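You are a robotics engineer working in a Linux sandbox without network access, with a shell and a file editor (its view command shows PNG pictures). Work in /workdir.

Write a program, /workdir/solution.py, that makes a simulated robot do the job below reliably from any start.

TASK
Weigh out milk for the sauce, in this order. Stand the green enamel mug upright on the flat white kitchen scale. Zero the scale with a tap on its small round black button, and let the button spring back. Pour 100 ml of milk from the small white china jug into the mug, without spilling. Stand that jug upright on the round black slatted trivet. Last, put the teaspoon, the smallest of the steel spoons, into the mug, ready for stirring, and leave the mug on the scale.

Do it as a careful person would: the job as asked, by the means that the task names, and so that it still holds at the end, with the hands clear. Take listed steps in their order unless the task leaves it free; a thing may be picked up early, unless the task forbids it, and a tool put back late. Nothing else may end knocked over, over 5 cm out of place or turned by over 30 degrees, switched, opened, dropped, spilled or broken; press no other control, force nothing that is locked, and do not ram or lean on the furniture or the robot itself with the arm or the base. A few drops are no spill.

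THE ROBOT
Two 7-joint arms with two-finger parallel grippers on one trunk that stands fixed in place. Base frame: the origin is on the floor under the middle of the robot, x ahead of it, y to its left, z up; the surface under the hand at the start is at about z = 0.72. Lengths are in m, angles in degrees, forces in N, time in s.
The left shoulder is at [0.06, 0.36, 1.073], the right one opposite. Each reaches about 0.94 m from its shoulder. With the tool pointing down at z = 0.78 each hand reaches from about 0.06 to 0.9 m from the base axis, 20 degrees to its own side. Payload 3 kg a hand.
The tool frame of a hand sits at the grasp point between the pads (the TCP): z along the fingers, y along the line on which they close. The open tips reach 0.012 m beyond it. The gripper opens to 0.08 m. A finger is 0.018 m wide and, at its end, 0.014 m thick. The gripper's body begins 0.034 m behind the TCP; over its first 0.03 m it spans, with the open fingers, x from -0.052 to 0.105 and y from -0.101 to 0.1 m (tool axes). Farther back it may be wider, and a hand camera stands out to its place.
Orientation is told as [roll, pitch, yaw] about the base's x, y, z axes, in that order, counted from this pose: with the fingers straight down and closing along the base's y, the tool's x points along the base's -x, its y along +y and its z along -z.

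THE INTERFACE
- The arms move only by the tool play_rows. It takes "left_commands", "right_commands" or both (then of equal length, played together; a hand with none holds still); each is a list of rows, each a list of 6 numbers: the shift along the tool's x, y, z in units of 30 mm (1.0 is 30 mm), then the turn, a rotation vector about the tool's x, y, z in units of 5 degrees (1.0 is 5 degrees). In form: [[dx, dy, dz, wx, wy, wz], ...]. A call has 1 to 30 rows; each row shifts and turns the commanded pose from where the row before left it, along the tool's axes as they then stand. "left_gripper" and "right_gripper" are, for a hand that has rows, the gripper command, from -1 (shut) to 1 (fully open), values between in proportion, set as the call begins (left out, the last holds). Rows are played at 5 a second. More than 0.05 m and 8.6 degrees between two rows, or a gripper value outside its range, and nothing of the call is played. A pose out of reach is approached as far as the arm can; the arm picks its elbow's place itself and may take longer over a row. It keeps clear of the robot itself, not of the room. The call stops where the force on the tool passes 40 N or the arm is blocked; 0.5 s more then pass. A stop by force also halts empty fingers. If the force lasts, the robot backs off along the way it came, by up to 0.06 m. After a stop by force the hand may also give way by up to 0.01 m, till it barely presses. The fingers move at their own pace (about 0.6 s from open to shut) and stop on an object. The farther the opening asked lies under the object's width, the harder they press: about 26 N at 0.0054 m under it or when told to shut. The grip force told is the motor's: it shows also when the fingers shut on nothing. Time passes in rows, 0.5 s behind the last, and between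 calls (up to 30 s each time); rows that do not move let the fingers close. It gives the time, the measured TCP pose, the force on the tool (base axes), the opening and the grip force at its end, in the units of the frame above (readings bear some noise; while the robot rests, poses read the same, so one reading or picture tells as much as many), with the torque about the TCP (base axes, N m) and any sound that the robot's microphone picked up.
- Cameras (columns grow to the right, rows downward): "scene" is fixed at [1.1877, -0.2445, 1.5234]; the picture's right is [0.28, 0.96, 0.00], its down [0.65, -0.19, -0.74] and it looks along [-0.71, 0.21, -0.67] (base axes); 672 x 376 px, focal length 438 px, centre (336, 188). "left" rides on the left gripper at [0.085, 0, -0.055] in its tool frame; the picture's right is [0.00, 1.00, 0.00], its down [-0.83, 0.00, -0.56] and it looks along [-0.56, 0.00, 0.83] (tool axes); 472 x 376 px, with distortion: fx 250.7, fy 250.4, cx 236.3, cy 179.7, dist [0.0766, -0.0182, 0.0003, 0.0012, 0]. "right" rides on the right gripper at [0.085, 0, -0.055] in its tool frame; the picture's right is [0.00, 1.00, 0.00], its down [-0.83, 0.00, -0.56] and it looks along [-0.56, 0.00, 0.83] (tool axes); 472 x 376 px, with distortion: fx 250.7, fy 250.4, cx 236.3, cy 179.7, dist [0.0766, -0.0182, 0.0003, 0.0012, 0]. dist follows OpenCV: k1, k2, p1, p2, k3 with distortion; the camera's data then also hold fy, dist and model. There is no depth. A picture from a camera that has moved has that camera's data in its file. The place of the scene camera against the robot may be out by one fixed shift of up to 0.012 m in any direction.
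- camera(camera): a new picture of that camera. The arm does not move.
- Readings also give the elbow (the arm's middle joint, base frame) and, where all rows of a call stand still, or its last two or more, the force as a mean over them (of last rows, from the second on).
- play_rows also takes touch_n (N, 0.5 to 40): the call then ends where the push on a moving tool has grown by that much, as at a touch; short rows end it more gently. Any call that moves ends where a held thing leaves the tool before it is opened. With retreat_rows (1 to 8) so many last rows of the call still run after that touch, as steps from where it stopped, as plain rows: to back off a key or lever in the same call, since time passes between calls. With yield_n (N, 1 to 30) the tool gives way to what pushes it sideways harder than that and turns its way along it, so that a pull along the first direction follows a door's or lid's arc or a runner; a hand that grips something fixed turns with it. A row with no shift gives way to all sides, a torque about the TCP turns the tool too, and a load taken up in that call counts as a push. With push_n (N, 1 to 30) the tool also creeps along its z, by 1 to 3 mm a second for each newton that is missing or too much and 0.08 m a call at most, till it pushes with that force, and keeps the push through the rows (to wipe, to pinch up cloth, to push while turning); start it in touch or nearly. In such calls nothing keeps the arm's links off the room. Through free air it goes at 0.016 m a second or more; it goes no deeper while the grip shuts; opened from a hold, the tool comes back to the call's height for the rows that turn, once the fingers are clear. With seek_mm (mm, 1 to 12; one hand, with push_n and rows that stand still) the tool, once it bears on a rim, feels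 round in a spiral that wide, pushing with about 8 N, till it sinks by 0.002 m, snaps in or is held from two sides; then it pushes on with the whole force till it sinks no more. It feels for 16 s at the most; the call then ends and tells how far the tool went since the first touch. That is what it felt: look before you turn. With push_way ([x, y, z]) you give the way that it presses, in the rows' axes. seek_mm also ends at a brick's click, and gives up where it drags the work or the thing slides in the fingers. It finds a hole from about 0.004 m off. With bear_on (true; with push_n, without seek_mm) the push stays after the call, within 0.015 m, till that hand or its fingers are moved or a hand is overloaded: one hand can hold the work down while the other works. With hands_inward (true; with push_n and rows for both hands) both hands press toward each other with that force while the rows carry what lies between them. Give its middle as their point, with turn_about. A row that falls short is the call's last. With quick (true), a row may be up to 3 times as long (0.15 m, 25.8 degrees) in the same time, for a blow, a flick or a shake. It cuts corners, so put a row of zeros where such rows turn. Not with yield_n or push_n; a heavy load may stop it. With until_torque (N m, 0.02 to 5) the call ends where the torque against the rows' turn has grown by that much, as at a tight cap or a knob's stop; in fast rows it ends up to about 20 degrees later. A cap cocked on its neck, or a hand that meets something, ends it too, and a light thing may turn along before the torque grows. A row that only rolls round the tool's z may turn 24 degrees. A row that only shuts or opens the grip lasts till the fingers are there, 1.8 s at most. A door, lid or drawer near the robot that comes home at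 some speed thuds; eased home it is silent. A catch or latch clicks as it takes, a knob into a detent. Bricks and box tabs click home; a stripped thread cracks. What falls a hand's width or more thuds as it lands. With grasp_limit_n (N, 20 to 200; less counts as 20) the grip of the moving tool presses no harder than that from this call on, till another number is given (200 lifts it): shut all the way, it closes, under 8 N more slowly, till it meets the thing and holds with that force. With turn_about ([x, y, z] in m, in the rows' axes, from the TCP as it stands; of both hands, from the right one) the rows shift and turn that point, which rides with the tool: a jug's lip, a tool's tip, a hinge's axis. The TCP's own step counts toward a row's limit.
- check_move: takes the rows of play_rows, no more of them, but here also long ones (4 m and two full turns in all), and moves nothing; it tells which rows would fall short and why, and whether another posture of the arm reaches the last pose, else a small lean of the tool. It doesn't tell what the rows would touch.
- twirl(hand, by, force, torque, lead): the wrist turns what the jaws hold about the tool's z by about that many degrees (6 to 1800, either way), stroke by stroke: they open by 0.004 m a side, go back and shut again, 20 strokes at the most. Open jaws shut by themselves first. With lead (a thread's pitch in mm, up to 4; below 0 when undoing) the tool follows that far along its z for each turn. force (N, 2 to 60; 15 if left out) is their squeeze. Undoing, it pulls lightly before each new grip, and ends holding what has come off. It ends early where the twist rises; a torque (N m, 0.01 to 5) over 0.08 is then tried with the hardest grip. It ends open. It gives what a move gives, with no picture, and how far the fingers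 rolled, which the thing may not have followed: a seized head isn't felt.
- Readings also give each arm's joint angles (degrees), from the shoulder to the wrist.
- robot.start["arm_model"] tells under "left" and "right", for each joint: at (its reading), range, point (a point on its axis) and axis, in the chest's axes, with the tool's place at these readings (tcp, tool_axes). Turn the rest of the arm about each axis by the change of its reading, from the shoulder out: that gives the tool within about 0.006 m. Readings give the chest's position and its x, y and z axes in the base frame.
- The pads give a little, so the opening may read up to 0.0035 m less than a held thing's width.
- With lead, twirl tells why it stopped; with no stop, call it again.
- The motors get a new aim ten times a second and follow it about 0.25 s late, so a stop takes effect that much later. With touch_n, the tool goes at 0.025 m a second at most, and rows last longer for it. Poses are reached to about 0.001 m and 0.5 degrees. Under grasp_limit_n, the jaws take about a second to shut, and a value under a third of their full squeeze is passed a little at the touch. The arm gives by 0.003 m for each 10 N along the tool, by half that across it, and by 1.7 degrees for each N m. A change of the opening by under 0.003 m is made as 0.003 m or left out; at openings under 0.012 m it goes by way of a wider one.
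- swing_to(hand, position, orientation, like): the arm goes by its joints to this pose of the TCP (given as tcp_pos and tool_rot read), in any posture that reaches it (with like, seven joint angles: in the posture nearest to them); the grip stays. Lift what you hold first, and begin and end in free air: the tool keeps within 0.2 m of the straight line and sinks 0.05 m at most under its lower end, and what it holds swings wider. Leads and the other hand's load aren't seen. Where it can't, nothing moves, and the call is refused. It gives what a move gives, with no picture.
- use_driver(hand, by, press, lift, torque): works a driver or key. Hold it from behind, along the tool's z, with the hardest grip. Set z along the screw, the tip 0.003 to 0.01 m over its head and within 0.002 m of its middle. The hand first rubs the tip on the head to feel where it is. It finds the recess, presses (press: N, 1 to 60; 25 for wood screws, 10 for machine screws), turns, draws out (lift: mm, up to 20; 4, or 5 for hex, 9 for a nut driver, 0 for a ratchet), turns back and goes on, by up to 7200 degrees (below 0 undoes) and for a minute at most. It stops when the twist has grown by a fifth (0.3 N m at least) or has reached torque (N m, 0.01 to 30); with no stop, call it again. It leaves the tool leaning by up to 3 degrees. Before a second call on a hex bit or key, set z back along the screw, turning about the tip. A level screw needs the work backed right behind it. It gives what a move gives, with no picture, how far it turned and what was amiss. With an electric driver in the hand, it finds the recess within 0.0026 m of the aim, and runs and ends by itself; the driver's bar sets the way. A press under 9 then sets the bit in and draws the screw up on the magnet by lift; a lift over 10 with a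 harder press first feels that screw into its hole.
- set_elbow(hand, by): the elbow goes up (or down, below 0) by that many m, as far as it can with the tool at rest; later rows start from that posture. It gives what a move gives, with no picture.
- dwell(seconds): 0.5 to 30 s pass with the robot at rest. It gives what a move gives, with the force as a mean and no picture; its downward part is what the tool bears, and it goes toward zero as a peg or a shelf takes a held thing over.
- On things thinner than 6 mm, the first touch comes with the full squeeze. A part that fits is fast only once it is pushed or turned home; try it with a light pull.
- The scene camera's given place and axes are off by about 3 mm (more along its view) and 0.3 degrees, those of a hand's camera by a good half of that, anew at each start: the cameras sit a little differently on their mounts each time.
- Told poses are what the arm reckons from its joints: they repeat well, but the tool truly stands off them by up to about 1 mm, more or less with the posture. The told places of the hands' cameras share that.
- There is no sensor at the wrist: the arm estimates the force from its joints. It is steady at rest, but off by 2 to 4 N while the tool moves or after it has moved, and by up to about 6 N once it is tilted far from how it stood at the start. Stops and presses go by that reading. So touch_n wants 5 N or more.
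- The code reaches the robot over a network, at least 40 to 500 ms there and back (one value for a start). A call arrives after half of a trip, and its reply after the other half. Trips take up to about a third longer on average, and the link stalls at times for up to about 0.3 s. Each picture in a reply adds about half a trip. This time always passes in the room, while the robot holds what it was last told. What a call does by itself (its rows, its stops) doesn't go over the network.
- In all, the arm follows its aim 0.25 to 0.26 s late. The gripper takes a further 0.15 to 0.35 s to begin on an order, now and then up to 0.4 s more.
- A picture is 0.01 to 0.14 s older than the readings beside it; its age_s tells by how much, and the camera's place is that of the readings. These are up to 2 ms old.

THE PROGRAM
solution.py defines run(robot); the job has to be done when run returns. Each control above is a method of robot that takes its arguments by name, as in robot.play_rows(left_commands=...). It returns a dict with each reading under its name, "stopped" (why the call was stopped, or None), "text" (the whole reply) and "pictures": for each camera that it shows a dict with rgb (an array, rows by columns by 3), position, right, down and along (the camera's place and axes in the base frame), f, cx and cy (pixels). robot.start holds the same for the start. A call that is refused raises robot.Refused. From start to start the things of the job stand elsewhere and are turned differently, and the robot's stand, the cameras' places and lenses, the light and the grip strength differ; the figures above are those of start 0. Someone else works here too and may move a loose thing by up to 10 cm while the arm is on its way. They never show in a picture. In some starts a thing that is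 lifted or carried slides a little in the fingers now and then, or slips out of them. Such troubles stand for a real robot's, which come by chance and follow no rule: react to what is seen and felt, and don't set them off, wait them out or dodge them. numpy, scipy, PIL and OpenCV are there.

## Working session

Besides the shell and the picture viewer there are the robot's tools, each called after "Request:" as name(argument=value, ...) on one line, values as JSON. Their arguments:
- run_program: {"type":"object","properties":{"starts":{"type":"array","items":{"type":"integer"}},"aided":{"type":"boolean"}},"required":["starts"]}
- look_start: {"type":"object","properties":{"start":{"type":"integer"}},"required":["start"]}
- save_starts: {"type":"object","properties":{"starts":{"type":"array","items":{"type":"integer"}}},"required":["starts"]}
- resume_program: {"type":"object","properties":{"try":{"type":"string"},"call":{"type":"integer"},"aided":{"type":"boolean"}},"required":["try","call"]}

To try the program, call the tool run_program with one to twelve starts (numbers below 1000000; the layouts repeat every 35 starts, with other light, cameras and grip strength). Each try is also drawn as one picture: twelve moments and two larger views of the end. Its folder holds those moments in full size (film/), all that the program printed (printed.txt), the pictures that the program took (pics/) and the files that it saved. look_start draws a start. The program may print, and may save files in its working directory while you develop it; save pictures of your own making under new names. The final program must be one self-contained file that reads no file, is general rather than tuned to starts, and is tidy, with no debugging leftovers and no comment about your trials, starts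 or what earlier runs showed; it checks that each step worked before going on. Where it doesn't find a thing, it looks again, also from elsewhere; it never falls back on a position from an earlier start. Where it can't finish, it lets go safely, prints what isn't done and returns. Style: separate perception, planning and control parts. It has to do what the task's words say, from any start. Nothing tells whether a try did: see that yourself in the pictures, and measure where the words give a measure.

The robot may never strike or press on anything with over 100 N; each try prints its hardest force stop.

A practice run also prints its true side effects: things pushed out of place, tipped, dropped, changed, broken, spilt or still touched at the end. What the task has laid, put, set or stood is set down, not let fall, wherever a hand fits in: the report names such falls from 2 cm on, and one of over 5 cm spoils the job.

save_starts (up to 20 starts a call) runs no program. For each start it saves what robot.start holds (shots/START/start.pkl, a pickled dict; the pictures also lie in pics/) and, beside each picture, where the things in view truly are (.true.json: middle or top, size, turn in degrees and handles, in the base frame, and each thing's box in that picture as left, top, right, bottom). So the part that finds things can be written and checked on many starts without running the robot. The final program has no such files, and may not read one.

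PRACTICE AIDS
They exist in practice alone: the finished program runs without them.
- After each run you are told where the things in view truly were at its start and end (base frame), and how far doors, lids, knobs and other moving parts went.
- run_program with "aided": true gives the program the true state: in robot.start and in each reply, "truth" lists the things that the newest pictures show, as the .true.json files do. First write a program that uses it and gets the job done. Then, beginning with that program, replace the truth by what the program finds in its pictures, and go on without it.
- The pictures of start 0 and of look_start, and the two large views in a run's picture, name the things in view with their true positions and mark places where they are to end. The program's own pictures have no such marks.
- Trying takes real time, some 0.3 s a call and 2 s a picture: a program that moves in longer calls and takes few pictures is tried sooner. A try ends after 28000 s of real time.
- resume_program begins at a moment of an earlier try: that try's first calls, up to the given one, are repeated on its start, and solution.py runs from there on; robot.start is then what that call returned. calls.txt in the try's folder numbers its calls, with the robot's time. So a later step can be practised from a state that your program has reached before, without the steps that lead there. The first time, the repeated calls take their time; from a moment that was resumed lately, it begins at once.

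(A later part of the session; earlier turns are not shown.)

```bash
cd /workdir; cat src/c_plan.py
```

```text
# ======================================================================================
# Planning
# ======================================================================================

TRAVEL_HEIGHT = 1.0  # free moves of an empty hand begin and end this high
HOVER = 0.10  # the height over its aim from which a hand takes a close look
CLUTTER_TOP = TABLE + 0.105  # the arm's links stay above this
# Spheres (x, y, z, radius) that enclose a hand and its wrist.
HAND_SPHERES = np.array(
    [(0, y, z, 0.036) for y in (-0.085, -0.043, 0, 0.043, 0.085) for z in (0.055, 0.092)]
    + [(0.035, 0, 0.062, 0.032), (-0.087, 0, 0.06, 0.028), (-0.05, 0, 0.08, 0.016),
       (0, 0.048, 0.008, 0.024), (0, -0.048, 0.008, 0.024), (0, 0, 0.14, 0.06), (0, 0, 0.215, 0.056)])
LINK_RADII = np.array([0.06, 0.055, 0.055, 0.08, 0.065, 0.065, 0.08, 0.07])
ARM_RADII = np.r_[HAND_SPHERES[:, 3], LINK_RADII]
WRIST = len(HAND_SPHERES) - 2  # the first of the spheres behind the gripper

Option = namedtuple("Option", "cost path choice")  # a path of hand poses and what it stands for
Plan = namedtuple("Plan", "cost side path joints choice")
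# The hand's pose in the thing's frame before and after the fingers shut, and the widths that mean a hold.
Grip = namedtuple("Grip", "cost hand hold opening widths")
Goal = namedtuple("Goal", "cost poses lets_go", defaults=[True])  # the thing's poses from its arrival on


class Arm:
    """Kinematics of one arm, for many postures (rows of joint angles in radians) at once."""

    def __init__(self, model, chest, chest_axes):
        self.rest = np.radians(model["at"])
        self.low, self.high = np.radians(model["range"]).T
        self.points = np.array(model["point"]) @ chest_axes + chest
        self.spins = np.array(model["axis"]) @ chest_axes
        self.spins /= np.linalg.norm(self.spins, axis=1, keepdims=True)
        self.tcp = np.array(model["tcp"]) @ chest_axes + chest
        self.hand_axes = (np.array(model["tool_axes"]) @ chest_axes).T @ TOOL_AXES
        self.cross = np.array([np.cross(np.eye(3), spin) for spin in self.spins])
        self.shoulder = self.points[1]
        self.outward = np.sign(self.shoulder[1])

    def frames(self, joints):
        """TCP, hand axes, and each joint's point and axis."""
        turn, shift = np.tile(np.eye(3), (len(joints), 1, 1)), np.zeros((len(joints), 3))
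        points, spins = np.empty((2, len(joints), 7, 3))
        for i, cross in enumerate(self.cross):
            points[:, i], spins[:, i] = turn @ self.points[i] + shift, turn @ self.spins[i]
            angle = (joints[:, i] - self.rest[i])[:, None, None]
            turn = turn @ (np.eye(3) + np.sin(angle) * cross + (1 - np.cos(angle)) * (cross @ cross))
            shift = points[:, i] - turn @ self.points[i]
        return turn @ self.tcp + shift, turn @ self.hand_axes, points, spins

    def pose(self, posture):
        tcp, hand, *_ = self.frames(posture[None])
        return pose_from(tcp[0], hand[0])

    def solve(self, joints, poses, rounds, damping):
        """Move each posture toward its pose by the least joint motion; also give the error left."""
        target = axes(poses)
        for _ in range(rounds):
            tcp, hand, points, spins = self.frames(joints)
            twist = Rotation.from_matrix(target @ hand.transpose(0, 2, 1)).as_rotvec()
            error = np.hstack([poses[:, :3] - tcp, 0.3 * twist])
            jacobian = np.concatenate([np.cross(spins, tcp[:, None] - points), 0.3 * spins], 2)
            gram = jacobian.transpose(0, 2, 1) @ jacobian + damping ** 2 * np.eye(6)
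            step = (jacobian @ np.linalg.solve(gram, error[..., None]))[..., 0]
            step *= 0.4 / np.maximum(np.abs(step).max(1, keepdims=True), 0.4)
            joints = np.clip(joints + step, self.low, self.high)
        return joints, np.abs(error).max(1)

    def postures(self, poses):
        """Distinct postures that reach the poses, and the index of the pose that each reaches."""
        seeds = np.radians([(-swivel * 0.8, 20, swivel, 110, forearm, 40, wrist) for swivel, forearm, wrist
                            in product((0, -35, 35, -75, 75), (0, -110, 110), (-140, -45, 50))])
        owner = np.repeat(np.arange(len(poses)), len(seeds))
        joints = np.tile(seeds, (len(poses), 1))
        joints[:, 0] += self.spins[0, 2] * np.radians(bearing((poses[owner, :3] - self.shoulder).T))
        joints, error = self.solve(joints, poses[owner], 20, 0.02)
        joints, owner = joints[error < 1e-3], owner[error < 1e-3]
        keep = np.unique(np.c_[owner, np.round(joints[:, ::2] / 0.5)], axis=0, return_index=True)[1]
        return joints[keep], owner[keep]

    def spheres(self, joints):
        """Centres of the spheres that enclose hand and arm, in the order of ARM_RADII."""
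        tcp, hand, points, spins = self.frames(joints)
        elbow, wrist, across = points[:, 3], points[:, 4], 0.07 * spins[:, 5]
        links = [wrist, wrist + across, wrist - across]
        links += [wrist + share * (elbow - wrist) for share in (0.25, 0.5, 0.75, 1)]
        links.append((elbow + self.shoulder) / 2)
        return np.hstack([tcp[:, None] + HAND_SPHERES[:, :3] @ hand.transpose(0, 2, 1), np.stack(links, 1)])

    def entry(self, pose):
        """Where a path to the pose begins: high above it, at an easy distance from the shoulder."""
        distance = flat_distance(pose, self.shoulder)
        outward = (np.clip(distance, 0.38, 0.74) - distance) * heading(bearing(pose[:3] - self.shoulder))
        return at_height(pose, max(pose[2], TRAVEL_HEIGHT)) + np.r_[outward, 0, 0, 0]

    def stretch(self, poses):
        """Least distance from the shoulder to the wrist with the hand at these poses."""
        up = axes(poses)[..., 2]
        gap = self.shoulder - poses[..., :3] - 0.207 * up
        along = (gap * up).sum(-1)
        return np.hypot(along, np.linalg.norm(gap - along[..., None] * up, axis=-1) - 0.088)

    def strain(self, joints, others):
        """Cost of postures: joint limits, a straight elbow, and nearness to room and other arm."""
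        def excess(value, free, span):
            return np.maximum(0, (value - free) / span) ** 2

        centres = self.spheres(joints)
        links, elbow = centres[:, -len(LINK_RADII):], centres[:, -2]
        slack = np.degrees(np.minimum(joints - self.low, self.high - joints).min(1))
        gap = (np.linalg.norm(centres[:, 4::2, None] - others, axis=3)
               - ARM_RADII[4::2, None] - ARM_RADII).min((1, 2))
        beside = centres[:, WRIST:] - self.shoulder * [1, -1, 1]
        beside[..., 2] = np.maximum(beside[..., 2], 0)
        pillar_gap = (np.linalg.norm(beside, axis=2) - ARM_RADII[WRIST:]).min(1)  # to the other arm's base axis
        side = elbow[:, 1] * self.outward
        return (excess(-slack, -18, 5) + excess(-np.degrees(joints[:, 3]), -55, 8)
                + excess(-(links[..., 2] - LINK_RADII).min(1), -CLUTTER_TOP - 0.02, 0.007)
                + excess(-gap, -0.04, 0.012) + excess(-pillar_gap, -0.18, 0.013) + excess(side, 0.52, 0.035)
                + excess(-side - np.maximum(elbow[:, 0], 0), -0.26, 0.03)
                + 0.3 * excess(np.abs(side - abs(self.shoulder[1])), 0, 0.2)
                + excess(-elbow[:, 2], -self.shoulder[2] - 0.06, 0.04))


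def leg_steps(paths, step=0.05, turn=12.0):
    change = np.abs(np.diff(paths, axis=-2))
    steps = np.maximum(np.linalg.norm(change[..., :3], axis=-1) / step, change[..., 3:].max(-1) / turn)
    return np.maximum(1, np.ceil(steps.reshape(-1, steps.shape[-1]).max(0))).astype(int)


class Planner:
    """Chooses grips, paths and postures for the two arms."""

    MAX_STRETCH = 0.7155
    MAX_STRAIN = 9.0

    def __init__(self, start):
        chest, chest_axes = np.array(start["chest position"]), np.array(start["chest axes"])
        self.arms = {side: Arm(start["arm_model"][side], chest, chest_axes) for side in SIDES}
        self.shoulders = [arm.shoulder for arm in self.arms.values()]
        self.failures = []  # plans that came to nothing; others like them cost more
        self.parks = {side: self.rank(side, [Option(0, np.array([self.park_pose(side)] * 2), None)],
                                      np.full((len(ARM_RADII), 3), 9.0))[0] for side in SIDES}

    def park_pose(self, side):
        outward = self.arms[side].outward
        return make_pose((0.36, 0.45 * outward, 1.13), roll=-20 * outward, pitch=14)

    def parked_other(self, side):
        other = other_side(side)
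        return self.arms[other].spheres(self.parks[other].joints[:1])[0]

    def rank(self, side, options, others=None, joints=None, limit=40):
        """The options that the arm can follow, best first, each with its postures on the way.

        With joints the paths go on from that posture; otherwise the first posture is chosen too.
        """
        arm = self.arms[side]
        others = self.parked_other(side) if others is None else others
        if not options:
            return []
        paths = np.array([option.path for option in options])
        stretch = arm.stretch(paths[:, 1:]).max(1)
        costs = np.array([option.cost for option in options], float)
        for aim in (failure.path[1] for failure in self.failures if failure.side == side):
            apart = np.linalg.norm(paths[:, 1, :3] - aim[:3], axis=1) / 0.03
            costs += 4 * np.exp(-apart ** 2 - (angle_between(aim, paths[:, 1]) / 30) ** 2)
        order = np.argsort(costs + 150 * np.maximum(0, stretch - 0.70))
        order = order[stretch[order] < self.MAX_STRETCH]
        for first in range(0, min(len(order), 8 * limit), limit):
            batch = order[first:first + limit]
            if joints is None:
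                start, owner = arm.postures(paths[batch, 0])
            else:
                start, owner = np.tile(joints, (len(batch), 1)), np.arange(len(batch))
            owner, strain, tracks = self._follow(arm, start, batch[owner], paths, others, joints is None)
            plans = {}
            for i in np.argsort(costs[owner] + strain):
                option = options[owner[i]]
                plans.setdefault(owner[i], Plan(costs[owner[i]] + strain[i], side, option.path, tracks[i], option.choice))
            if plans:
                return list(plans.values())
        return []

    def _follow(self, arm, joints, owner, paths, others, free_start):
        """Track the paths as the robot does and keep the postures that get through."""
        if not len(owner):
            return owner, np.zeros(0), None
        worst = arm.strain(joints, others)
        allowed = np.full(len(owner), self.MAX_STRAIN) if free_start else np.maximum(self.MAX_STRAIN, worst + 2)
        tracks = joints[:, None]
        for leg, steps in enumerate(leg_steps(paths[np.unique(owner)])):
            for share in np.arange(1, steps + 1) / steps:
                poses = paths[owner, leg] * (1 - share) + paths[owner, leg + 1] * share
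                joints, error = arm.solve(joints, poses, 3, 0.005)
                worst = np.maximum(worst, arm.strain(joints, others))
                keep = (error < 0.002) & (worst < allowed)
                joints, owner, worst, allowed, tracks = (a[keep] for a in (joints, owner, worst, allowed, tracks))
                if not len(owner):
                    return owner, worst, None
            tracks = np.hstack([tracks, joints[:, None]])
        return owner, worst, tracks

    def swings(self, side, start, end, others):
        """The postures through which an arm gets to the end, directly or by a detour; none if it cannot."""
        arm = self.arms[side]
        if self._can_swing(arm, [start, end], others):
            return [end]
        shifts = [(0, 0, 0.12), (0.1, 0, 0.2), (0, 0.2 * arm.outward, 0)]
        for share, shift in product((0.5, 0.7, 0.3), shifts):
            between = start + share * (end - start)
            between = arm.solve(between[None], arm.pose(between)[None] + np.r_[shift, 0, 0, 0], 8, 0.02)[0][0]
            if self._can_swing(arm, [start, between, end], others):
                return [between, end]
        return []

    @staticmethod
    def _can_swing(arm, postures, others):
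        """Whether the straight ways between the postures stay high and clear of the other arm."""
        centres = arm.spheres(np.vstack([np.linspace(a, b, 15) for a, b in zip(postures, postures[1:])]))
        gaps = np.linalg.norm(centres[:, :, None] - others, axis=3) - ARM_RADII[:, None] - ARM_RADII
        lowest = (centres[..., 2] - ARM_RADII).min(1)
        return (gaps.min() > 0.01 and lowest.min() > min(CLUTTER_TOP + 0.08, lowest[[0, -1]].min() - 0.01)
                and (np.abs(centres[..., 1]) + ARM_RADII).max() < 0.76)

    def _carries(self, side, kind, hand, hold, goals, relief):
        """Options for carrying a thing to a goal, and for rising from there if it is let go."""
        thing = compose(hand, invert(hold))
        for goal in goals:
            ending, goal_cost = list(compose(np.array(goal.poses), hold)), goal.cost
            if goal.lets_go:
                goal_cost += crowding(relief, ending[-1])
                ending.append(self.arms[side].entry(ending[-1]))
            for cost, way in carrying_ways(kind, thing, goal.poses[0], relief):
                yield Option(goal_cost + cost, [*compose(way, hold), *ending], goal)

    def hauls(self, kind, thing, grips, goals, relief):
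        """Plans, for either arm, for taking a thing from where it lies to one of the goals."""
        plans, grasps = [], [compose(thing, grip.hand) for grip in grips]
        for side, arm in self.arms.items():
            approaches = [Option(grip.cost, np.array([arm.entry(grasp), raised(grasp, HOVER), grasp]), grip)
                          for grip, grasp in zip(grips, grasps)]
            options = []
            for approach in self.rank(side, approaches, limit=80)[:12 if kind == "mug" else 5]:
                grip = approach.choice
                carries = self._carries(side, kind, approach.path[-1], grip.hold, goals(side, grip.hold), relief)
                options += [Option(grip.cost + cost, unwrapped([*approach.path, *path]), grip) for cost, path, _ in carries]
            plans += self.rank(side, options)
        return sorted(plans, key=lambda plan: plan.cost)

    def stopovers(self, onward, thing, relief):
        """Goals on the bare table from which the onward plans exist, each at the cost of those."""
        def remoteness(spot):
            return flat_distance(spot, thing) + 3 * max(flat_distance(spot, arm.shoulder) for arm in self.arms.values())

        spots, goals = [], []
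        for spot in sorted(relief.free_spots(0.085), key=remoteness):
            if len(spots) < 4 and len(goals) < 8 and all(flat_distance(spot, other) > 0.1 for other in spots):
                spots.append(spot)
                for yaw in range(0, 360, 60):
                    goals += [standing_goal(spot, yaw, plan.cost) for plan in onward(make_pose(spot, yaw=yaw))[:1]]
        return goals

    def deliver(self, side, kind, hand, hold, joints, goals, relief):
        """Plans for taking a thing that is in the hand to one of the goals."""
        options = [option._replace(path=unwrapped([hand, *option.path]))
                   for option in self._carries(side, kind, hand, hold, goals, relief)]
        return self.rank(side, options, joints=joints)

    def look(self, side, target, turns, distance, best_slant):
        """Plans for a view of the target from above."""
        toward = bearing(target - self.arms[side].shoulder)
        options = []
        for turn, slant in product(turns, (10, 25, 40, 52)):
            pose = view_pose(target, toward + turn, slant, distance)
            pose = at_height(pose, max(pose[2], CLUTTER_TOP + 0.075))
            cost = abs(turn) / 80 + abs(slant - best_slant) / 30
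            options.append(Option(cost, np.array([self.arms[side].entry(pose), pose]), None))
        return self.rank(side, options)

    def watch(self, pour, scale, mug):
        """Plans for the other hand to see the display, unhidden, and the mug all through a pour."""
        side, pourer = other_side(pour.side), self.arms[pour.side]
        tracks = pourer.spheres(pour.joints[-len(POUR_TILTS) - 1:])
        blockers = np.vstack([tracks.reshape(-1, 3), to_world(mug, [(0, 0, 0.02), (0, 0, 0.06), (0.055, 0, 0.045)])])
        radii = np.r_[np.tile(ARM_RADII, len(tracks)), 0.047, 0.049, 0.027]
        display = to_world(scale, SCALE_DISPLAY)
        corners = to_world(scale, SCALE_DISPLAY + np.array(list(product((-1, 1), (-1, 1), (0,)))) * [*DISPLAY_HALF, 0])
        options = []
        for around, slant, distance in product(range(0, 360, 15), (20, 30, 40, 50, 58), (0.17, 0.21, 0.25, 0.30)):
            back = heading(around) * np.sin(np.radians(slant)) + UP * np.cos(np.radians(slant))
            rays = (display + distance * back - corners)[:, None]
            offsets = blockers - corners[:, None]
            nearest = np.clip((offsets * rays).sum(2) / (rays ** 2).sum(2), 0, 1)[..., None] * rays
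            view_gap = (np.linalg.norm(offsets - nearest, axis=2) - radii).min()
            if view_gap < 0.004:
                continue
            for spin, aside in product(range(0, 360, 45), (0, 20)):
                pose = view_pose(display, around + 180, slant, distance, spin, aside)
                mug_cut = out_of_picture(pose, mug[:3] + 0.02 * UP)
                centres = to_world(pose, HAND_SPHERES[:, :3])
                gap = (np.linalg.norm(centres[:, None] - blockers, axis=2) - radii - HAND_SPHERES[:, 3:]).min()
                lowest = (centres[:, 2] - HAND_SPHERES[:, 3]).min()
                if gap > 0.03 and lowest > CLUTTER_TOP and tilt_of(pose) < 72 and mug_cut < 0.25:
                    away = pose + np.r_[0.07 * heading(bearing(pose[:3] - mug[:3])) + 0.07 * UP, 0, 0, 0]
                    cost = (12 * distance / np.cos(np.radians(slant)) + 40 * max(0, 0.06 - gap)
                            + 60 * max(0, 0.015 - view_gap) + tilt_of(pose) / 60 + 4 * mug_cut)
                    options.append(Option(cost, np.array([self.arms[side].entry(away), away, pose]), None))
        arm = self.arms[side]
        return [plan for plan in self.rank(side, options, tracks[0])
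                if (np.linalg.norm(arm.spheres(plan.joints[-1:])[0][:, None] - blockers, axis=2)
                    - radii - ARM_RADII[:, None]).min() > 0.02]

    def tap(self, side, scale, relief):
        """Plans for pressing the scale's button with the shut fingertips."""
        button = to_world(scale, SCALE_BUTTON)
        toward = bearing(button - self.arms[side].shoulder)
        options = []
        for yaw, pitch, roll in product(range(-180, 180, 10), (-14, 0, 14, 28), (-18, -11, 0, 11, 18)):
            pose = make_pose((0, 0, 0), roll, pitch, yaw)
            tip = np.array([0.006 * np.sign(pitch), -0.008 * np.sign(roll), -FINGER_REACH])
            pose[:3] = button - axes(pose) @ tip
            gap = relief.gap(to_world(raised(pose, -0.003), HAND_BODY))
            cost = (abs(wrap(yaw - toward)) / 120 + abs(pitch) / 20 + abs(roll) / 20
                    + 150 * max(0, 0.012 - gap) + 400 * max(0, -gap))
            options.append(Option(cost, np.array([self.arms[side].entry(pose), pose]), None))
        return self.rank(side, options)


def other_side(side):
    return SIDES[1 - SIDES.index(side)]


def view_pose(target, yaw, slant, distance, spin=0, aside=0):
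    """Hand pose whose camera sees the target along a line slanted from the vertical toward yaw.

    The camera is spun about that line, and tipped so that the target shows aside of the fingers.
    """
    line = axes(make_pose((0, 0, 0), pitch=-slant, yaw=yaw))
    hand = line @ axes(make_pose((0, 0, 0), pitch=CAMERA_SLANT - aside, yaw=spin))
    return pose_from(target + distance * line[:, 2] - hand @ CAMERA_PLACE, hand)


def out_of_picture(pose, point):
    """How far, in focal lengths, a point lies outside the middle of the picture that a hand takes."""
    down, right, back = to_world(invert(compose(pose, make_pose(CAMERA_PLACE, pitch=-CAMERA_SLANT))), point)
    return max(0, down / back - 0.5, -down / back - 0.35, abs(right / back) - 0.65)


def carrying_ways(kind, thing, arrival, relief):
    """Costs and poses of the ways that keep a thing just clear of what it passes, turning it either way round."""
    shortest = wrap(arrival[5] - thing[5])
    for turn in (shortest, shortest - 360 * np.sign(shortest)):
        if abs(turn) < 335:
            turning = np.linspace(thing, at_yaw(arrival, thing[5] + turn), Relief.ROUTE_LEGS + 1)
            lowest = (axes(turning)[:, 2] @ SOLIDS[kind].T).min(1, keepdims=True)
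            for cost, points in relief.routes(kind, tuple(thing[:3]), tuple(arrival[:3])):
                yield cost + abs(turn) / 150, np.c_[points - lowest * UP, turning[:, 3:]]


def crowding(relief, hand, opening=None):
    """Cost of a hand pose for coming near the things around it; the fingers count if their opening is given."""
    points = to_world(hand, HAND_BODY if opening is None else np.vstack([HAND_BODY, finger_points(opening)]))
    gap = relief.gap(np.maximum(points, (-1, -1, TABLE + 0.008)))
    return 100 * max(0, 0.008 - gap) + 400 * max(0, -gap)


def mug_grips(mug, relief):
    """Pinches of the mug's wall from above, away from the handle."""
    grips = []
    for around, quarter, pitch in product(range(60, 301, 30), (-90, 90), (0, -20, 20, -33, 33, -42, 42)):
        depth = np.interp(abs(pitch), (20, 42), (0.016, 0.006))
        hand = make_pose((MUG_WALL - 0.001) * heading(around) + (MUG_HEIGHT - depth) * UP, 0, pitch, around + quarter)
        cost = (pitch / 17) ** 2 + crowding(relief, compose(mug, hand), 0.04)
        grips.append(Grip(cost, hand, hand, 0.04, (0.0015, 0.009)))
    return grips


def jug_grips(jug, relief, pitches=(0,), facings=(0,)):
    """The neck from above, so that the jug hangs under the grip; for a pour, with the camera over the handle."""
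    hands = [make_pose((0, 0, 0.0865), 0, pitch, facing) for pitch, facing in product(pitches, facings)]
    return [Grip(abs(hand[4]) / 12 + hand[5] / 180, hand, hand, FULL_OPENING, (0.057, 0.0625)) for hand in hands]


def spoon_grips(spoon, relief, places=(-0.022, -0.032), leans=(10, 20, 30, 40), skews=(0,)):
    """Pinches across the spoon where it stands off the table, with both fingertips reaching below it.

    The hand leans toward the handle's end, and never so that its camera looks along the table.
    A pinch that is askew to the handle turns the spoon into line as it shuts.
    """
    grips = []
    for x, lean, facing, roll, skew in product(places, leans, (0, 180), (0, -8, 8, -15, 15), skews):
        half, height = (np.interp(x, SPOON_PROFILE[:, 0], column) for column in SPOON_PROFILE.T[1:])
        pitch, opening = lean if facing else -lean, 0.022 + 2 * half + 0.018 * abs(np.tan(np.radians(skew)))
        if pitch >= -10 and height > 0.0025 + opening * abs(np.sin(np.radians(roll))):
            pinch = make_pose((-FINGER_REACH * np.sin(np.radians(lean)), 0, 0), roll, pitch, facing)
            pinch[2] = 0.001 - to_world(pinch, finger_points(opening))[:, 2].min()
            hand, hold = (compose(make_pose((x, 0, 0), yaw=yaw), pinch) for yaw in (skew, 0))
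            cost = (abs(pitch - 25) / 30 + abs(roll) / 6 + 3 * bool(skew) + 12 * half * abs(skew)
                    + 40 * abs(x - places[0]) + crowding(relief, compose(spoon, hand), opening))
            grips.append(Grip(cost, hand, hold, opening, (0.0005, 2 * half + 0.006)))
    return grips


# The grips that will do for moving a thing from one place to another.
ANY_GRIPS = {"mug": mug_grips, "jug": partial(jug_grips, pitches=(0, -18, 18), facings=(0, 180)),
             "spoon": partial(spoon_grips, places=(-0.01, -0.032, 0.012, 0.046), leans=range(-30, 31, 10),
                              skews=(0, -20, 20, -40, 40, -55, 55))}


def standing_goal(position, yaw, cost=0.0):
    return Goal(cost, [make_pose(position + 0.025 * UP, yaw=yaw), make_pose(position, yaw=yaw)])


def mug_goals(scale, shoulders):
    """On the pan within reach of a pour, with the handle away from the button and from the jug's side."""
    place = to_world(scale, SCALE_PAN - [0.008, 0, 0])
    shoulder = min(shoulders, key=lambda point: flat_distance(point, place))
    place += np.clip(flat_distance(shoulder, place) - 0.79, 0, 0.022) * heading(bearing(shoulder - place))
    return [standing_goal(place, scale[5] + turn, abs(turn - 120) / 60) for turn in (105, 120, 135)]


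def trivet_goals(trivet, shoulder):
    """In the trivet's middle, or a little toward where the arm reaches more easily."""
    aside = 0.028 * np.sign(0.55 - flat_distance(trivet, shoulder)) * heading(bearing(trivet[:3] - shoulder))
    return [standing_goal(trivet[:3] + TRIVET_HEIGHT * UP + share * aside, yaw, 2 * share)
            for yaw, share in product(range(0, 360, 30), (0, 1))]


POUR_TILTS = (22, 30, 38, 46, 56, 66, 76)
MAX_TILT = 82


def pour_pose(mug, yaw, tilt, hold):
    """The jug's pose with its lip over the mug, as low as jug and hand can go without touching."""
    pose = make_pose((0, 0, 0), pitch=tilt, yaw=yaw)
    lip = mug[:3] - np.interp(tilt, (22, 40), (0.002, 0.017)) * heading(yaw)
    pose[:3] = lip - axes(pose) @ JUG_LIP
    points = to_world(pose, np.vstack([SOLIDS["jug"], to_world(hold, np.vstack([HAND_BODY, finger_points(0.06)]))]))
    outside = np.maximum(0, flat_distance(points.T, mug) - MUG_RIM - 0.005)
    return raised(pose, (mug[2] + MUG_HEIGHT + 0.011 - 2 * outside - points[:, 2]).max())


def pour_goals(mug, hold, shoulder):
    """Pours in the direction of the shoulder, which keeps the wrist within reach."""
    home = bearing(shoulder - mug[:3])
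    goals = []
    for aside in range(-60, 61, 12):
        yaw = home + aside
        if abs(wrap(yaw + 180 - mug[5])) > 45:
            inward = np.clip(flat_distance(mug, shoulder) - 0.77, 0, 0.1) * heading(home)
            ready = make_pose(mug[:3] + inward + (MUG_HEIGHT + 0.022) * UP, yaw=yaw)
            goals.append(Goal((aside / 40) ** 2, [ready] + [pour_pose(mug, yaw, t, hold) for t in POUR_TILTS], False))
    return goals


SPOON_RELEASE = 0.018  # the opening that lets the spoon go in the mug's mouth


def spoon_goals(mug, hold, clearing):
    """Bowl down at the mug's bottom, handle slanting up over the opposite side of the rim.

    The spoon gets its slant over the clearing, from where it goes level to above the mug's mouth.
    """
    goals = []
    hand = to_world(hold, np.vstack([HAND_BODY, finger_points(SPOON_RELEASE)]))
    for slope in (56, 62, 68, 74):
        pose = make_pose((0, 0, 0), pitch=slope)
        points = to_world(pose, SOLIDS["spoon"])
        sunk = points[points[:, 2] < points[:, 2].min() + MUG_HEIGHT]
        room = np.sqrt((MUG_WALL - 0.007) ** 2 - sunk[:, 1] ** 2)
        pose[:3] = (room - sunk[:, 0]).min(), 0, MUG_FLOOR + 0.002 - points[:, 2].min()
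        height = clearing[2] - points[:, 2].min()
        around = to_world(pose, hand)
        gap = np.hypot(np.hypot(around[:, 0], around[:, 1]) - MUG_WALL, np.maximum(0, around[:, 2] - MUG_HEIGHT)).min()
        if gap > 0.0105:
            inside = (slope - 56) / 20 + 200 * max(0, 0.016 - gap)
            for yaw in range(0, 360, 20):
                rest = compose(make_pose(mug[:3], yaw=yaw), pose)
                ready, above = (at_height(make_pose(place, pitch=slope, yaw=yaw), height)
                                for place in (clearing + 0.04 * heading(yaw), rest[:3] - 0.022 * heading(yaw)))
                goals.append(Goal(inside, [ready, above, rest]))
    return sorted(goals, key=lambda goal: goal.cost)[:36]
```

```bash
cd /workdir; cat src/d1_rig.py src/d2_work.py
```

```text
# ======================================================================================
# Control
# ======================================================================================

class Rig:
    """The robot's controls in terms of hand poses."""

    ROW_TIME = 0.2
    MAX_ROWS = 30

    def __init__(self, robot):
        self.robot = robot
        self.readings = dict(robot.start)
        self.aims = {side: self.pose(side) for side in SIDES}

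    def pose(self, side):
        return np.r_[self.readings[f"{side}_tcp_pos"], self.readings[f"{side}_tool_rot"]]

    def joints(self, side):
        return np.radians(self.readings[f"{side}_joint angles"])

    def width(self, side):
        return self.readings[f"{side}_gripper_width"]

    def time(self):
        return self.readings["t"]

    def _call(self, control, **arguments):
        reply = getattr(self.robot, control)(**arguments)
        self.readings.update(reply)
        return reply

    def picture(self, side):
        return self._call("camera", camera=side)["pictures"][side]

    def wait(self, seconds):
        self._call("dwell", seconds=seconds)

    def swing(self, side, pose, joints):
        """Go by the joints to a pose in the given posture; tell whether the hand got there."""
        try:
            self._call("swing_to", hand=side, position=pose[:3].tolist(), orientation=wrap(pose[3:]).tolist(),
                       like=np.degrees(joints).tolist())
        except self.robot.Refused:
            return False
        self.aims[side] = self.pose(side)
        return np.linalg.norm(self.aims[side][:3] - pose[:3]) < 0.01

    def set_opening(self, side, opening):
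        self._call("play_rows", **{f"{side}_commands": [[0.0] * 6] * 4, f"{side}_gripper": self._order(opening)})
        return self.width(side)

    def move(self, side, *poses, speed=0.2, spin=40.0, opening=None, flowing=False, **guards):
        """Go through the poses, easing into and out of each leg unless flowing; tell whether it ran to its end."""
        if opening is not None:
            guards[f"{side}_gripper"] = self._order(opening)
        path = unwrapped([self.aims[side], *poses])
        calls = [[]]
        for stretch in [path] if flowing else zip(path, path[1:]):
            for leg in self._legs(stretch, speed, spin):
                if len(calls[-1]) + len(leg) > self.MAX_ROWS:
                    calls.append([])
                calls[-1] += leg
        return all(self._play(side, steps, guards) for steps in calls)

    def feel(self, side, pose, slack, speed=0.025, force=8):
        """Go to a pose or to a touch; tell whether that is within the slack of it.

        The force reading drifts while the arm moves, so an earlier touch has to be felt twice.
        """
        for _ in range(2):
            self.move(side, pose, speed=speed, touch_n=force)
            if near(self.pose(side), pose, slack, 3):
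                return True
        return False

    def tap(self, side, depth, force):
        """Go down slowly till the push has grown by the force, and back off in the same call."""
        sinks = [*np.arange(0.001, depth, 0.001), depth - 0.008, depth - 0.016]
        self._play(side, [raised(self.aims[side], -sink) for sink in sinks], {"touch_n": force, "retreat_rows": 2})

    def _legs(self, path, speed, spin):
        change = np.diff(path, axis=0)
        times = np.maximum(np.linalg.norm(change[:, :3], axis=1) / speed, np.abs(change[:, 3:]).sum(1) / spin) + 1e-6
        pose_at = interp1d(np.r_[0, np.cumsum(times)] / times.sum(), path, axis=0, fill_value="extrapolate")
        rows = times.sum() / self.ROW_TIME
        parts = max(1, int(np.ceil(rows / (self.MAX_ROWS - 3))))
        count = int(np.ceil(rows / parts)) + (2 if rows > 1.5 else 1)
        pace = np.minimum(np.minimum(np.arange(count), np.arange(count)[::-1]) + 1, 3)
        shares = np.cumsum(pace) / pace.sum()
        return [list(pose_at((part + shares) / parts)) for part in range(parts)]

    def _play(self, side, steps, guards):
        rows = []
        for before, after in zip([self.aims[side]] + steps, steps):
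            tool = axes(before) @ TOOL_AXES
            turn = Rotation.from_matrix(tool.T @ axes(after) @ TOOL_AXES).as_rotvec(degrees=True)
            rows.append(np.r_[(after[:3] - before[:3]) @ tool / 0.03, turn / 5].tolist())
        stopped = self._call("play_rows", **{f"{side}_commands": rows}, **guards)["stopped"]
        reached = self.pose(side)
        miss, skew = np.linalg.norm(reached[:3] - steps[-1][:3]), angle_between(reached, steps[-1])
        self.aims[side] = reached if stopped or miss > 0.0035 or skew > 1.5 else steps[-1]
        return not stopped and miss < 0.008 and skew < 4

    @staticmethod
    def _order(opening):
        return float(np.clip(2 * opening / FULL_OPENING - 1, -1, 1))

# A thing in a hand. Hold is the hand's pose in the thing's frame, and looks is that pose as the
# camera has it; origin is where the thing was taken from.
Load = namedtuple("Load", "side kind grip hold looks origin")
GENTLE = 0.04  # m/s at which things are lifted and lowered


class Worker:
    """Looks for things, takes them, carries them and sets them down, checking each move."""

    # Poses of the left hand, mirrored for the right one, from which the table is searched.
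    STATIONS = [(0.45, 0.14, 1.06, 6, 22, 0), (0.56, 0.28, 1.02, 0, 30, 0), (0.42, 0.46, 1.02, 0, 38, 0),
                (0.38, 0.16, 1.02, 0, 40, -30)]
    EASY = 6.5  # a haul that costs more is weighed against one with a stopover

    def __init__(self, robot):
        self.rig, self.planner, self.scene = Rig(robot), Planner(robot.start), Scene()
        self.things = self.scene.things
        self.load = None
        self.camera_offsets, self.first_views = {}, []

    # Looking

    def calibrate(self):
        """Find where the hands' cameras truly sit; the pictures of the start then serve as first views."""
        for side in SIDES:
            picture, hand = self.rig.robot.start["pictures"][side], self.rig.pose(side)
            self.park(side)
            self.camera_offsets[side] = camera_offset(picture, hand, self.rig.picture(side))
            self.first_views.append(View(picture, hand, FULL_OPENING, self.camera_offsets[side]))

    def _view_of(self, side, picture):
        return View(picture, self.rig.pose(side), self.rig.width(side), self.camera_offsets[side])

    def view(self, side):
        """A new view from a hand, less what the load and the other arm hide."""
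        view = self._view_of(side, self.rig.picture(side))
        view.hide({self.load.kind: self._carried()} if self.load else {}, zip(self._spheres(other_side(side)), ARM_RADII))
        return view

    def views_of(self, target, distance=0.24, slant=10):
        """Go to one view of the target after another, for as long as more are asked for."""
        self.free_hands()
        side = min(SIDES, key=lambda side: flat_distance(target, self.planner.arms[side].shoulder))
        for turns in ((0, -25, 25), (45, 70), (-45, -70)):
            plans = self.planner.look(side, target, turns, distance, slant)
            if plans:
                plan = plans[0]
                if not near(self.rig.aims[side], plan.path[-1], 0.015, 5):
                    plan = self.enter(plans)
                    self.rig.move(side, plan.path[-1], opening=FULL_OPENING)
                yield self.view(side)
                self.planner.failures.append(plan)

    def find_missing(self):
        """Look for what is missing: around its last place, then over the whole table from more and more sides."""
        for kind in [kind for kind in self.things if kind in self.scene.missing]:
            any(self.scene.track(kind, view) for view in self.views_of(self.things[kind][:3], 0.3))
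        if not self.scene.missing:
            return
        views, self.first_views = self.first_views, []
        for side in SIDES:
            self.park(side)
        views += [self.view(side) for side in SIDES]
        for station in self.STATIONS:
            for side, arm in self.planner.arms.items():
                self.rig.move(side, np.multiply(station, [1, arm.outward, 1, arm.outward, 1, arm.outward]))
                views.append(self.view(side))
                self.rig.move(side, self.planner.park_pose(side))
            self.scene.find_missing(views, Scene.LIKELY if station is self.STATIONS[-1] else Scene.CLEAR)
            if not self.scene.missing:
                return
        raise Unfinished("cannot find the " + " or the ".join(self.scene.missing))

    def confirm(self, kind, *views, expected=None, turn=14):
        """Make sure that a thing is where it was thought to be, and refine its pose."""
        expected = self.things[kind] if expected is None else expected
        if not any(self.scene.track(kind, view) for view in views):
            raise Setback(f"the {kind} is not in view")
        if not near(self.things[kind], expected, 0.014, turn):
            raise Setback(f"the {kind} is not where it was")

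    def recheck(self, kind, views):
        """Make sure that a thing has not been moved, as far as the views show it."""
        doubts = []
        for view in views:
            in_place = self.scene.in_place(kind, view)
            if in_place:
                return
            if in_place is not None:
                doubts.append(view)
        if doubts:
            self.confirm(kind, *doubts)

    def both_views(self, side):
        """A view from this hand and, if it is asked for, one from the other."""
        return map(self.view, (side, other_side(side)))

    # Moving an empty hand

    def _spheres(self, side):
        return self.planner.arms[side].spheres(self.rig.joints(side)[None])[0]

    def _rise(self, side):
        pose = self.rig.aims[side]
        if pose[2] < TRAVEL_HEIGHT - 0.01:
            self.rig.move(side, at_height(pose, min(pose[2] + HOVER, TRAVEL_HEIGHT)), self.planner.arms[side].entry(pose))

    def _swing(self, plan):
        """Swing to the start of a plan; tell whether the arm got there."""
        side = plan.side
        postures = self.planner.swings(side, self.rig.joints(side), plan.joints[0], self._spheres(other_side(side)))
        poses = [self.planner.arms[side].pose(posture) for posture in postures[:-1]] + [plan.path[0]]
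        return bool(postures) and all(self.rig.swing(side, *stop) for stop in zip(poses, postures))

    def park(self, side):
        park = self.planner.parks[side]
        if np.abs(self.rig.joints(side) - park.joints[0]).max() > 0.15:
            self._rise(side)
            if not self._swing(park):
                hand = self.rig.aims[side]
                self.rig.move(side, np.r_[park.path[0][:2], hand[2:]])
                if not self.rig.swing(side, park.path[0], park.joints[0]):
                    self.rig.move(side, park.path[0])

    def enter(self, plans):
        """Swing to the start of the first plan that can be reached, and give that plan."""
        for plan in plans[:24]:
            if not self.load:
                self.park(other_side(plan.side))
            self._rise(plan.side)
            if self._swing(plan):
                return plan
            self.park(plan.side)
            if self._swing(plan):
                return plan
            self.planner.failures.append(plan)
        raise Setback("the arms find no way there")

    # Handling things

    def bring(self, kind, grips, goals, suits=lambda plan: True):
        """Bring a thing to the start of one of its goals, by way of a stopover if need be; give the plan."""
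        relief = self.scene.relief(without=kind)

        def onward(thing):
            return self.planner.hauls(kind, thing, grips(thing, relief), goals, relief)

        if self.load:
            plan = self._carry(goals, suits)
            if plan:
                return plan
            self.set_aside(self.planner.stopovers(onward, self._carried(), relief))
        thing = self.things[kind]
        plans = onward(thing)
        if not plans or plans[0].cost > self.EASY:
            stops = self.planner.stopovers(onward, thing, relief)
            detours = self.planner.hauls(kind, thing, ANY_GRIPS[kind](thing, relief), lambda *_: stops, relief)
            if detours and (not plans or detours[0].cost + 2 < plans[0].cost):
                self._pick(kind, detours)
                self.set_aside(stops)
                plans = onward(self.things[kind])
        self._pick(kind, plans)
        plan = self._carry(goals, suits)
        if not plan:
            raise Setback(f"the {kind} has to be taken anew")
        return plan

    def _pick(self, kind, plans):
        plan = self.enter(plans)
        side, grip, planned = plan.side, plan.choice, self.things[kind]
        self.planner.failures.append(plan)  # till the fingers hold the thing
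        for height, speed in ((HOVER, 0.2), (0.035, 0.1)):
            above = raised(compose(self.things[kind], grip.hand), height)
            arrived = self.rig.move(side, above, speed=speed, opening=grip.opening)
            self.confirm(kind, self.view(side), expected=planned, turn=30)
            if not arrived:
                raise Setback(f"the hand did not get to the {kind}")
        grasp = compose(self.things[kind], grip.hand)
        if not (self.rig.feel(side, grasp, 0.004) and grip.widths[0] <= self.rig.set_opening(side, 0) <= grip.widths[1]):
            self._let_go(side, grip.opening)
            raise Setback(f"the fingers missed the {kind}")
        self.planner.failures.pop()
        self.load = Load(side, kind, grip, grip.hold, self._seen_hold(side, kind, grip.hold, 0.02), self.things[kind])
        self.move_load(raised(grasp, Relief.CLEARANCE[kind]))

    def _seen_hold(self, side, kind, hold, margin):
        """The hold as the hand's camera has it now, or as it was if the camera cannot tell."""
        if kind not in Scene.HELD:
            return hold
        seen = fit_hold(kind, self._view_of(side, self.rig.picture(side)), self.rig.pose(side), hold, margin)
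        return seen.pose if seen.score > Scene.HELD[kind] else hold

    def _carried(self):
        return compose(self.rig.pose(self.load.side), invert(self.load.hold))

    def _still_holds(self):
        return self.rig.width(self.load.side) > 0.8 * self.load.grip.widths[0]

    def move_load(self, *poses, speed=GENTLE, spin=35):
        """Move the hand with its load, make sure that the load came along, and see how it sits now."""
        side, kind, grip, hold, looks, _ = self.load
        arrived = self.rig.move(side, *poses, speed=speed, spin=spin, flowing=True)
        if not arrived:
            self.rig.wait(1.0)
        seen = self._seen_hold(side, kind, looks, 0.15)
        self.things[kind] = self._carried()
        if not self._still_holds():
            self.release(at_height(make_pose(self.things[kind][:3], yaw=self.things[kind][5]), TABLE), grip.opening)
            self.scene.missing.append(kind)
            raise Setback(f"the {kind} slipped out")
        self.load = self.load._replace(hold=compose(compose(hold, invert(looks)), seen), looks=seen)
        if not arrived:
            raise Setback(f"the {kind} did not get through")

    def holds_well(self):
        return near(self.load.hold, self.load.grip.hold, 0.009, 7)

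    def _carry(self, goals, suits=lambda plan: True):
        """Carry the load to the start of a goal, planning anew whenever it slides; give the plan, if any."""
        for _ in range(6):
            side, kind, _, hold, *_ = self.load
            plans = self.planner.deliver(side, kind, self.rig.aims[side], hold, self.rig.joints(side),
                                         goals(side, hold), self.scene.relief(without=kind))
            plan = next(filter(suits, plans), None)
            if not plan:
                break
            lift, *route, arrival = plan.path[1:Relief.ROUTE_LEGS + 3]
            for poses, speed in (([lift], GENTLE), (route, 2 * GENTLE), ([arrival], GENTLE)):
                if not near(poses[-1], self.rig.aims[side], 0.003, 1):
                    self.move_load(*poses, speed=speed)
                if not near(self.load.hold, hold, 0.002, 2):
                    break
            else:
                return plan
        return None

    def free_hands(self):
        if self.load:
            self.set_aside()

    def set_aside(self, stops=()):
        """Stand the load on the bare table: at one of the stops, or else near where it came from."""
        side, kind, *_, origin = self.load
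        spots = sorted(self.scene.relief(without=kind).free_spots(0.07), key=lambda spot: flat_distance(spot, origin))
        anywhere = [standing_goal(spot, origin[5] + turn, 10 * flat_distance(spot, origin))
                    for spot, turn in product(spots[:36:3], range(0, 360, 45))]
        plan = self._carry(lambda *_: stops) or self._carry(lambda *_: anywhere)
        if not plan:
            self.move_load(self.planner.arms[side].entry(self.rig.aims[side]))
            plan = self._carry(lambda *_: anywhere)
        if not plan:
            raise Unfinished(f"there is no place for the {kind}")
        self.set_down(plan.choice.poses[-1])

    def stand_on(self, base, kind, goals):
        """Stand a thing on the scale or the trivet, after a last look that it is still there."""
        plan = self.bring(kind, ANY_GRIPS[kind], goals)
        self.recheck(base, self.both_views(plan.side))
        self.set_down(plan.choice.poses[-1])

    def set_down(self, rest):
        """Lower the load till it stands, let go, and see that it stands there."""
        side, kind, grip, hold, *_ = self.load
        self.rig.move(side, compose(raised(rest, 0.012), hold), speed=0.025, touch_n=8)
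        if self._still_holds():
            self.rig.feel(side, compose(raised(rest, 0 if kind == "spoon" else -0.009), hold), 0.015, speed=0.008, force=6)
        self.release(rest, grip.opening)
        self.confirm(kind, self.view(side))

    def release(self, rest, opening):
        side, self.things[self.load.kind] = self.load.side, rest
        self.load = None
        self._let_go(side, opening)

    def _let_go(self, side, opening):
        self.rig.set_opening(side, opening)
        clear = compose(self.rig.aims[side], make_pose(0.035 * UP))
        self.rig.move(side, clear, raised(clear, HOVER - 0.035), speed=0.08)
```

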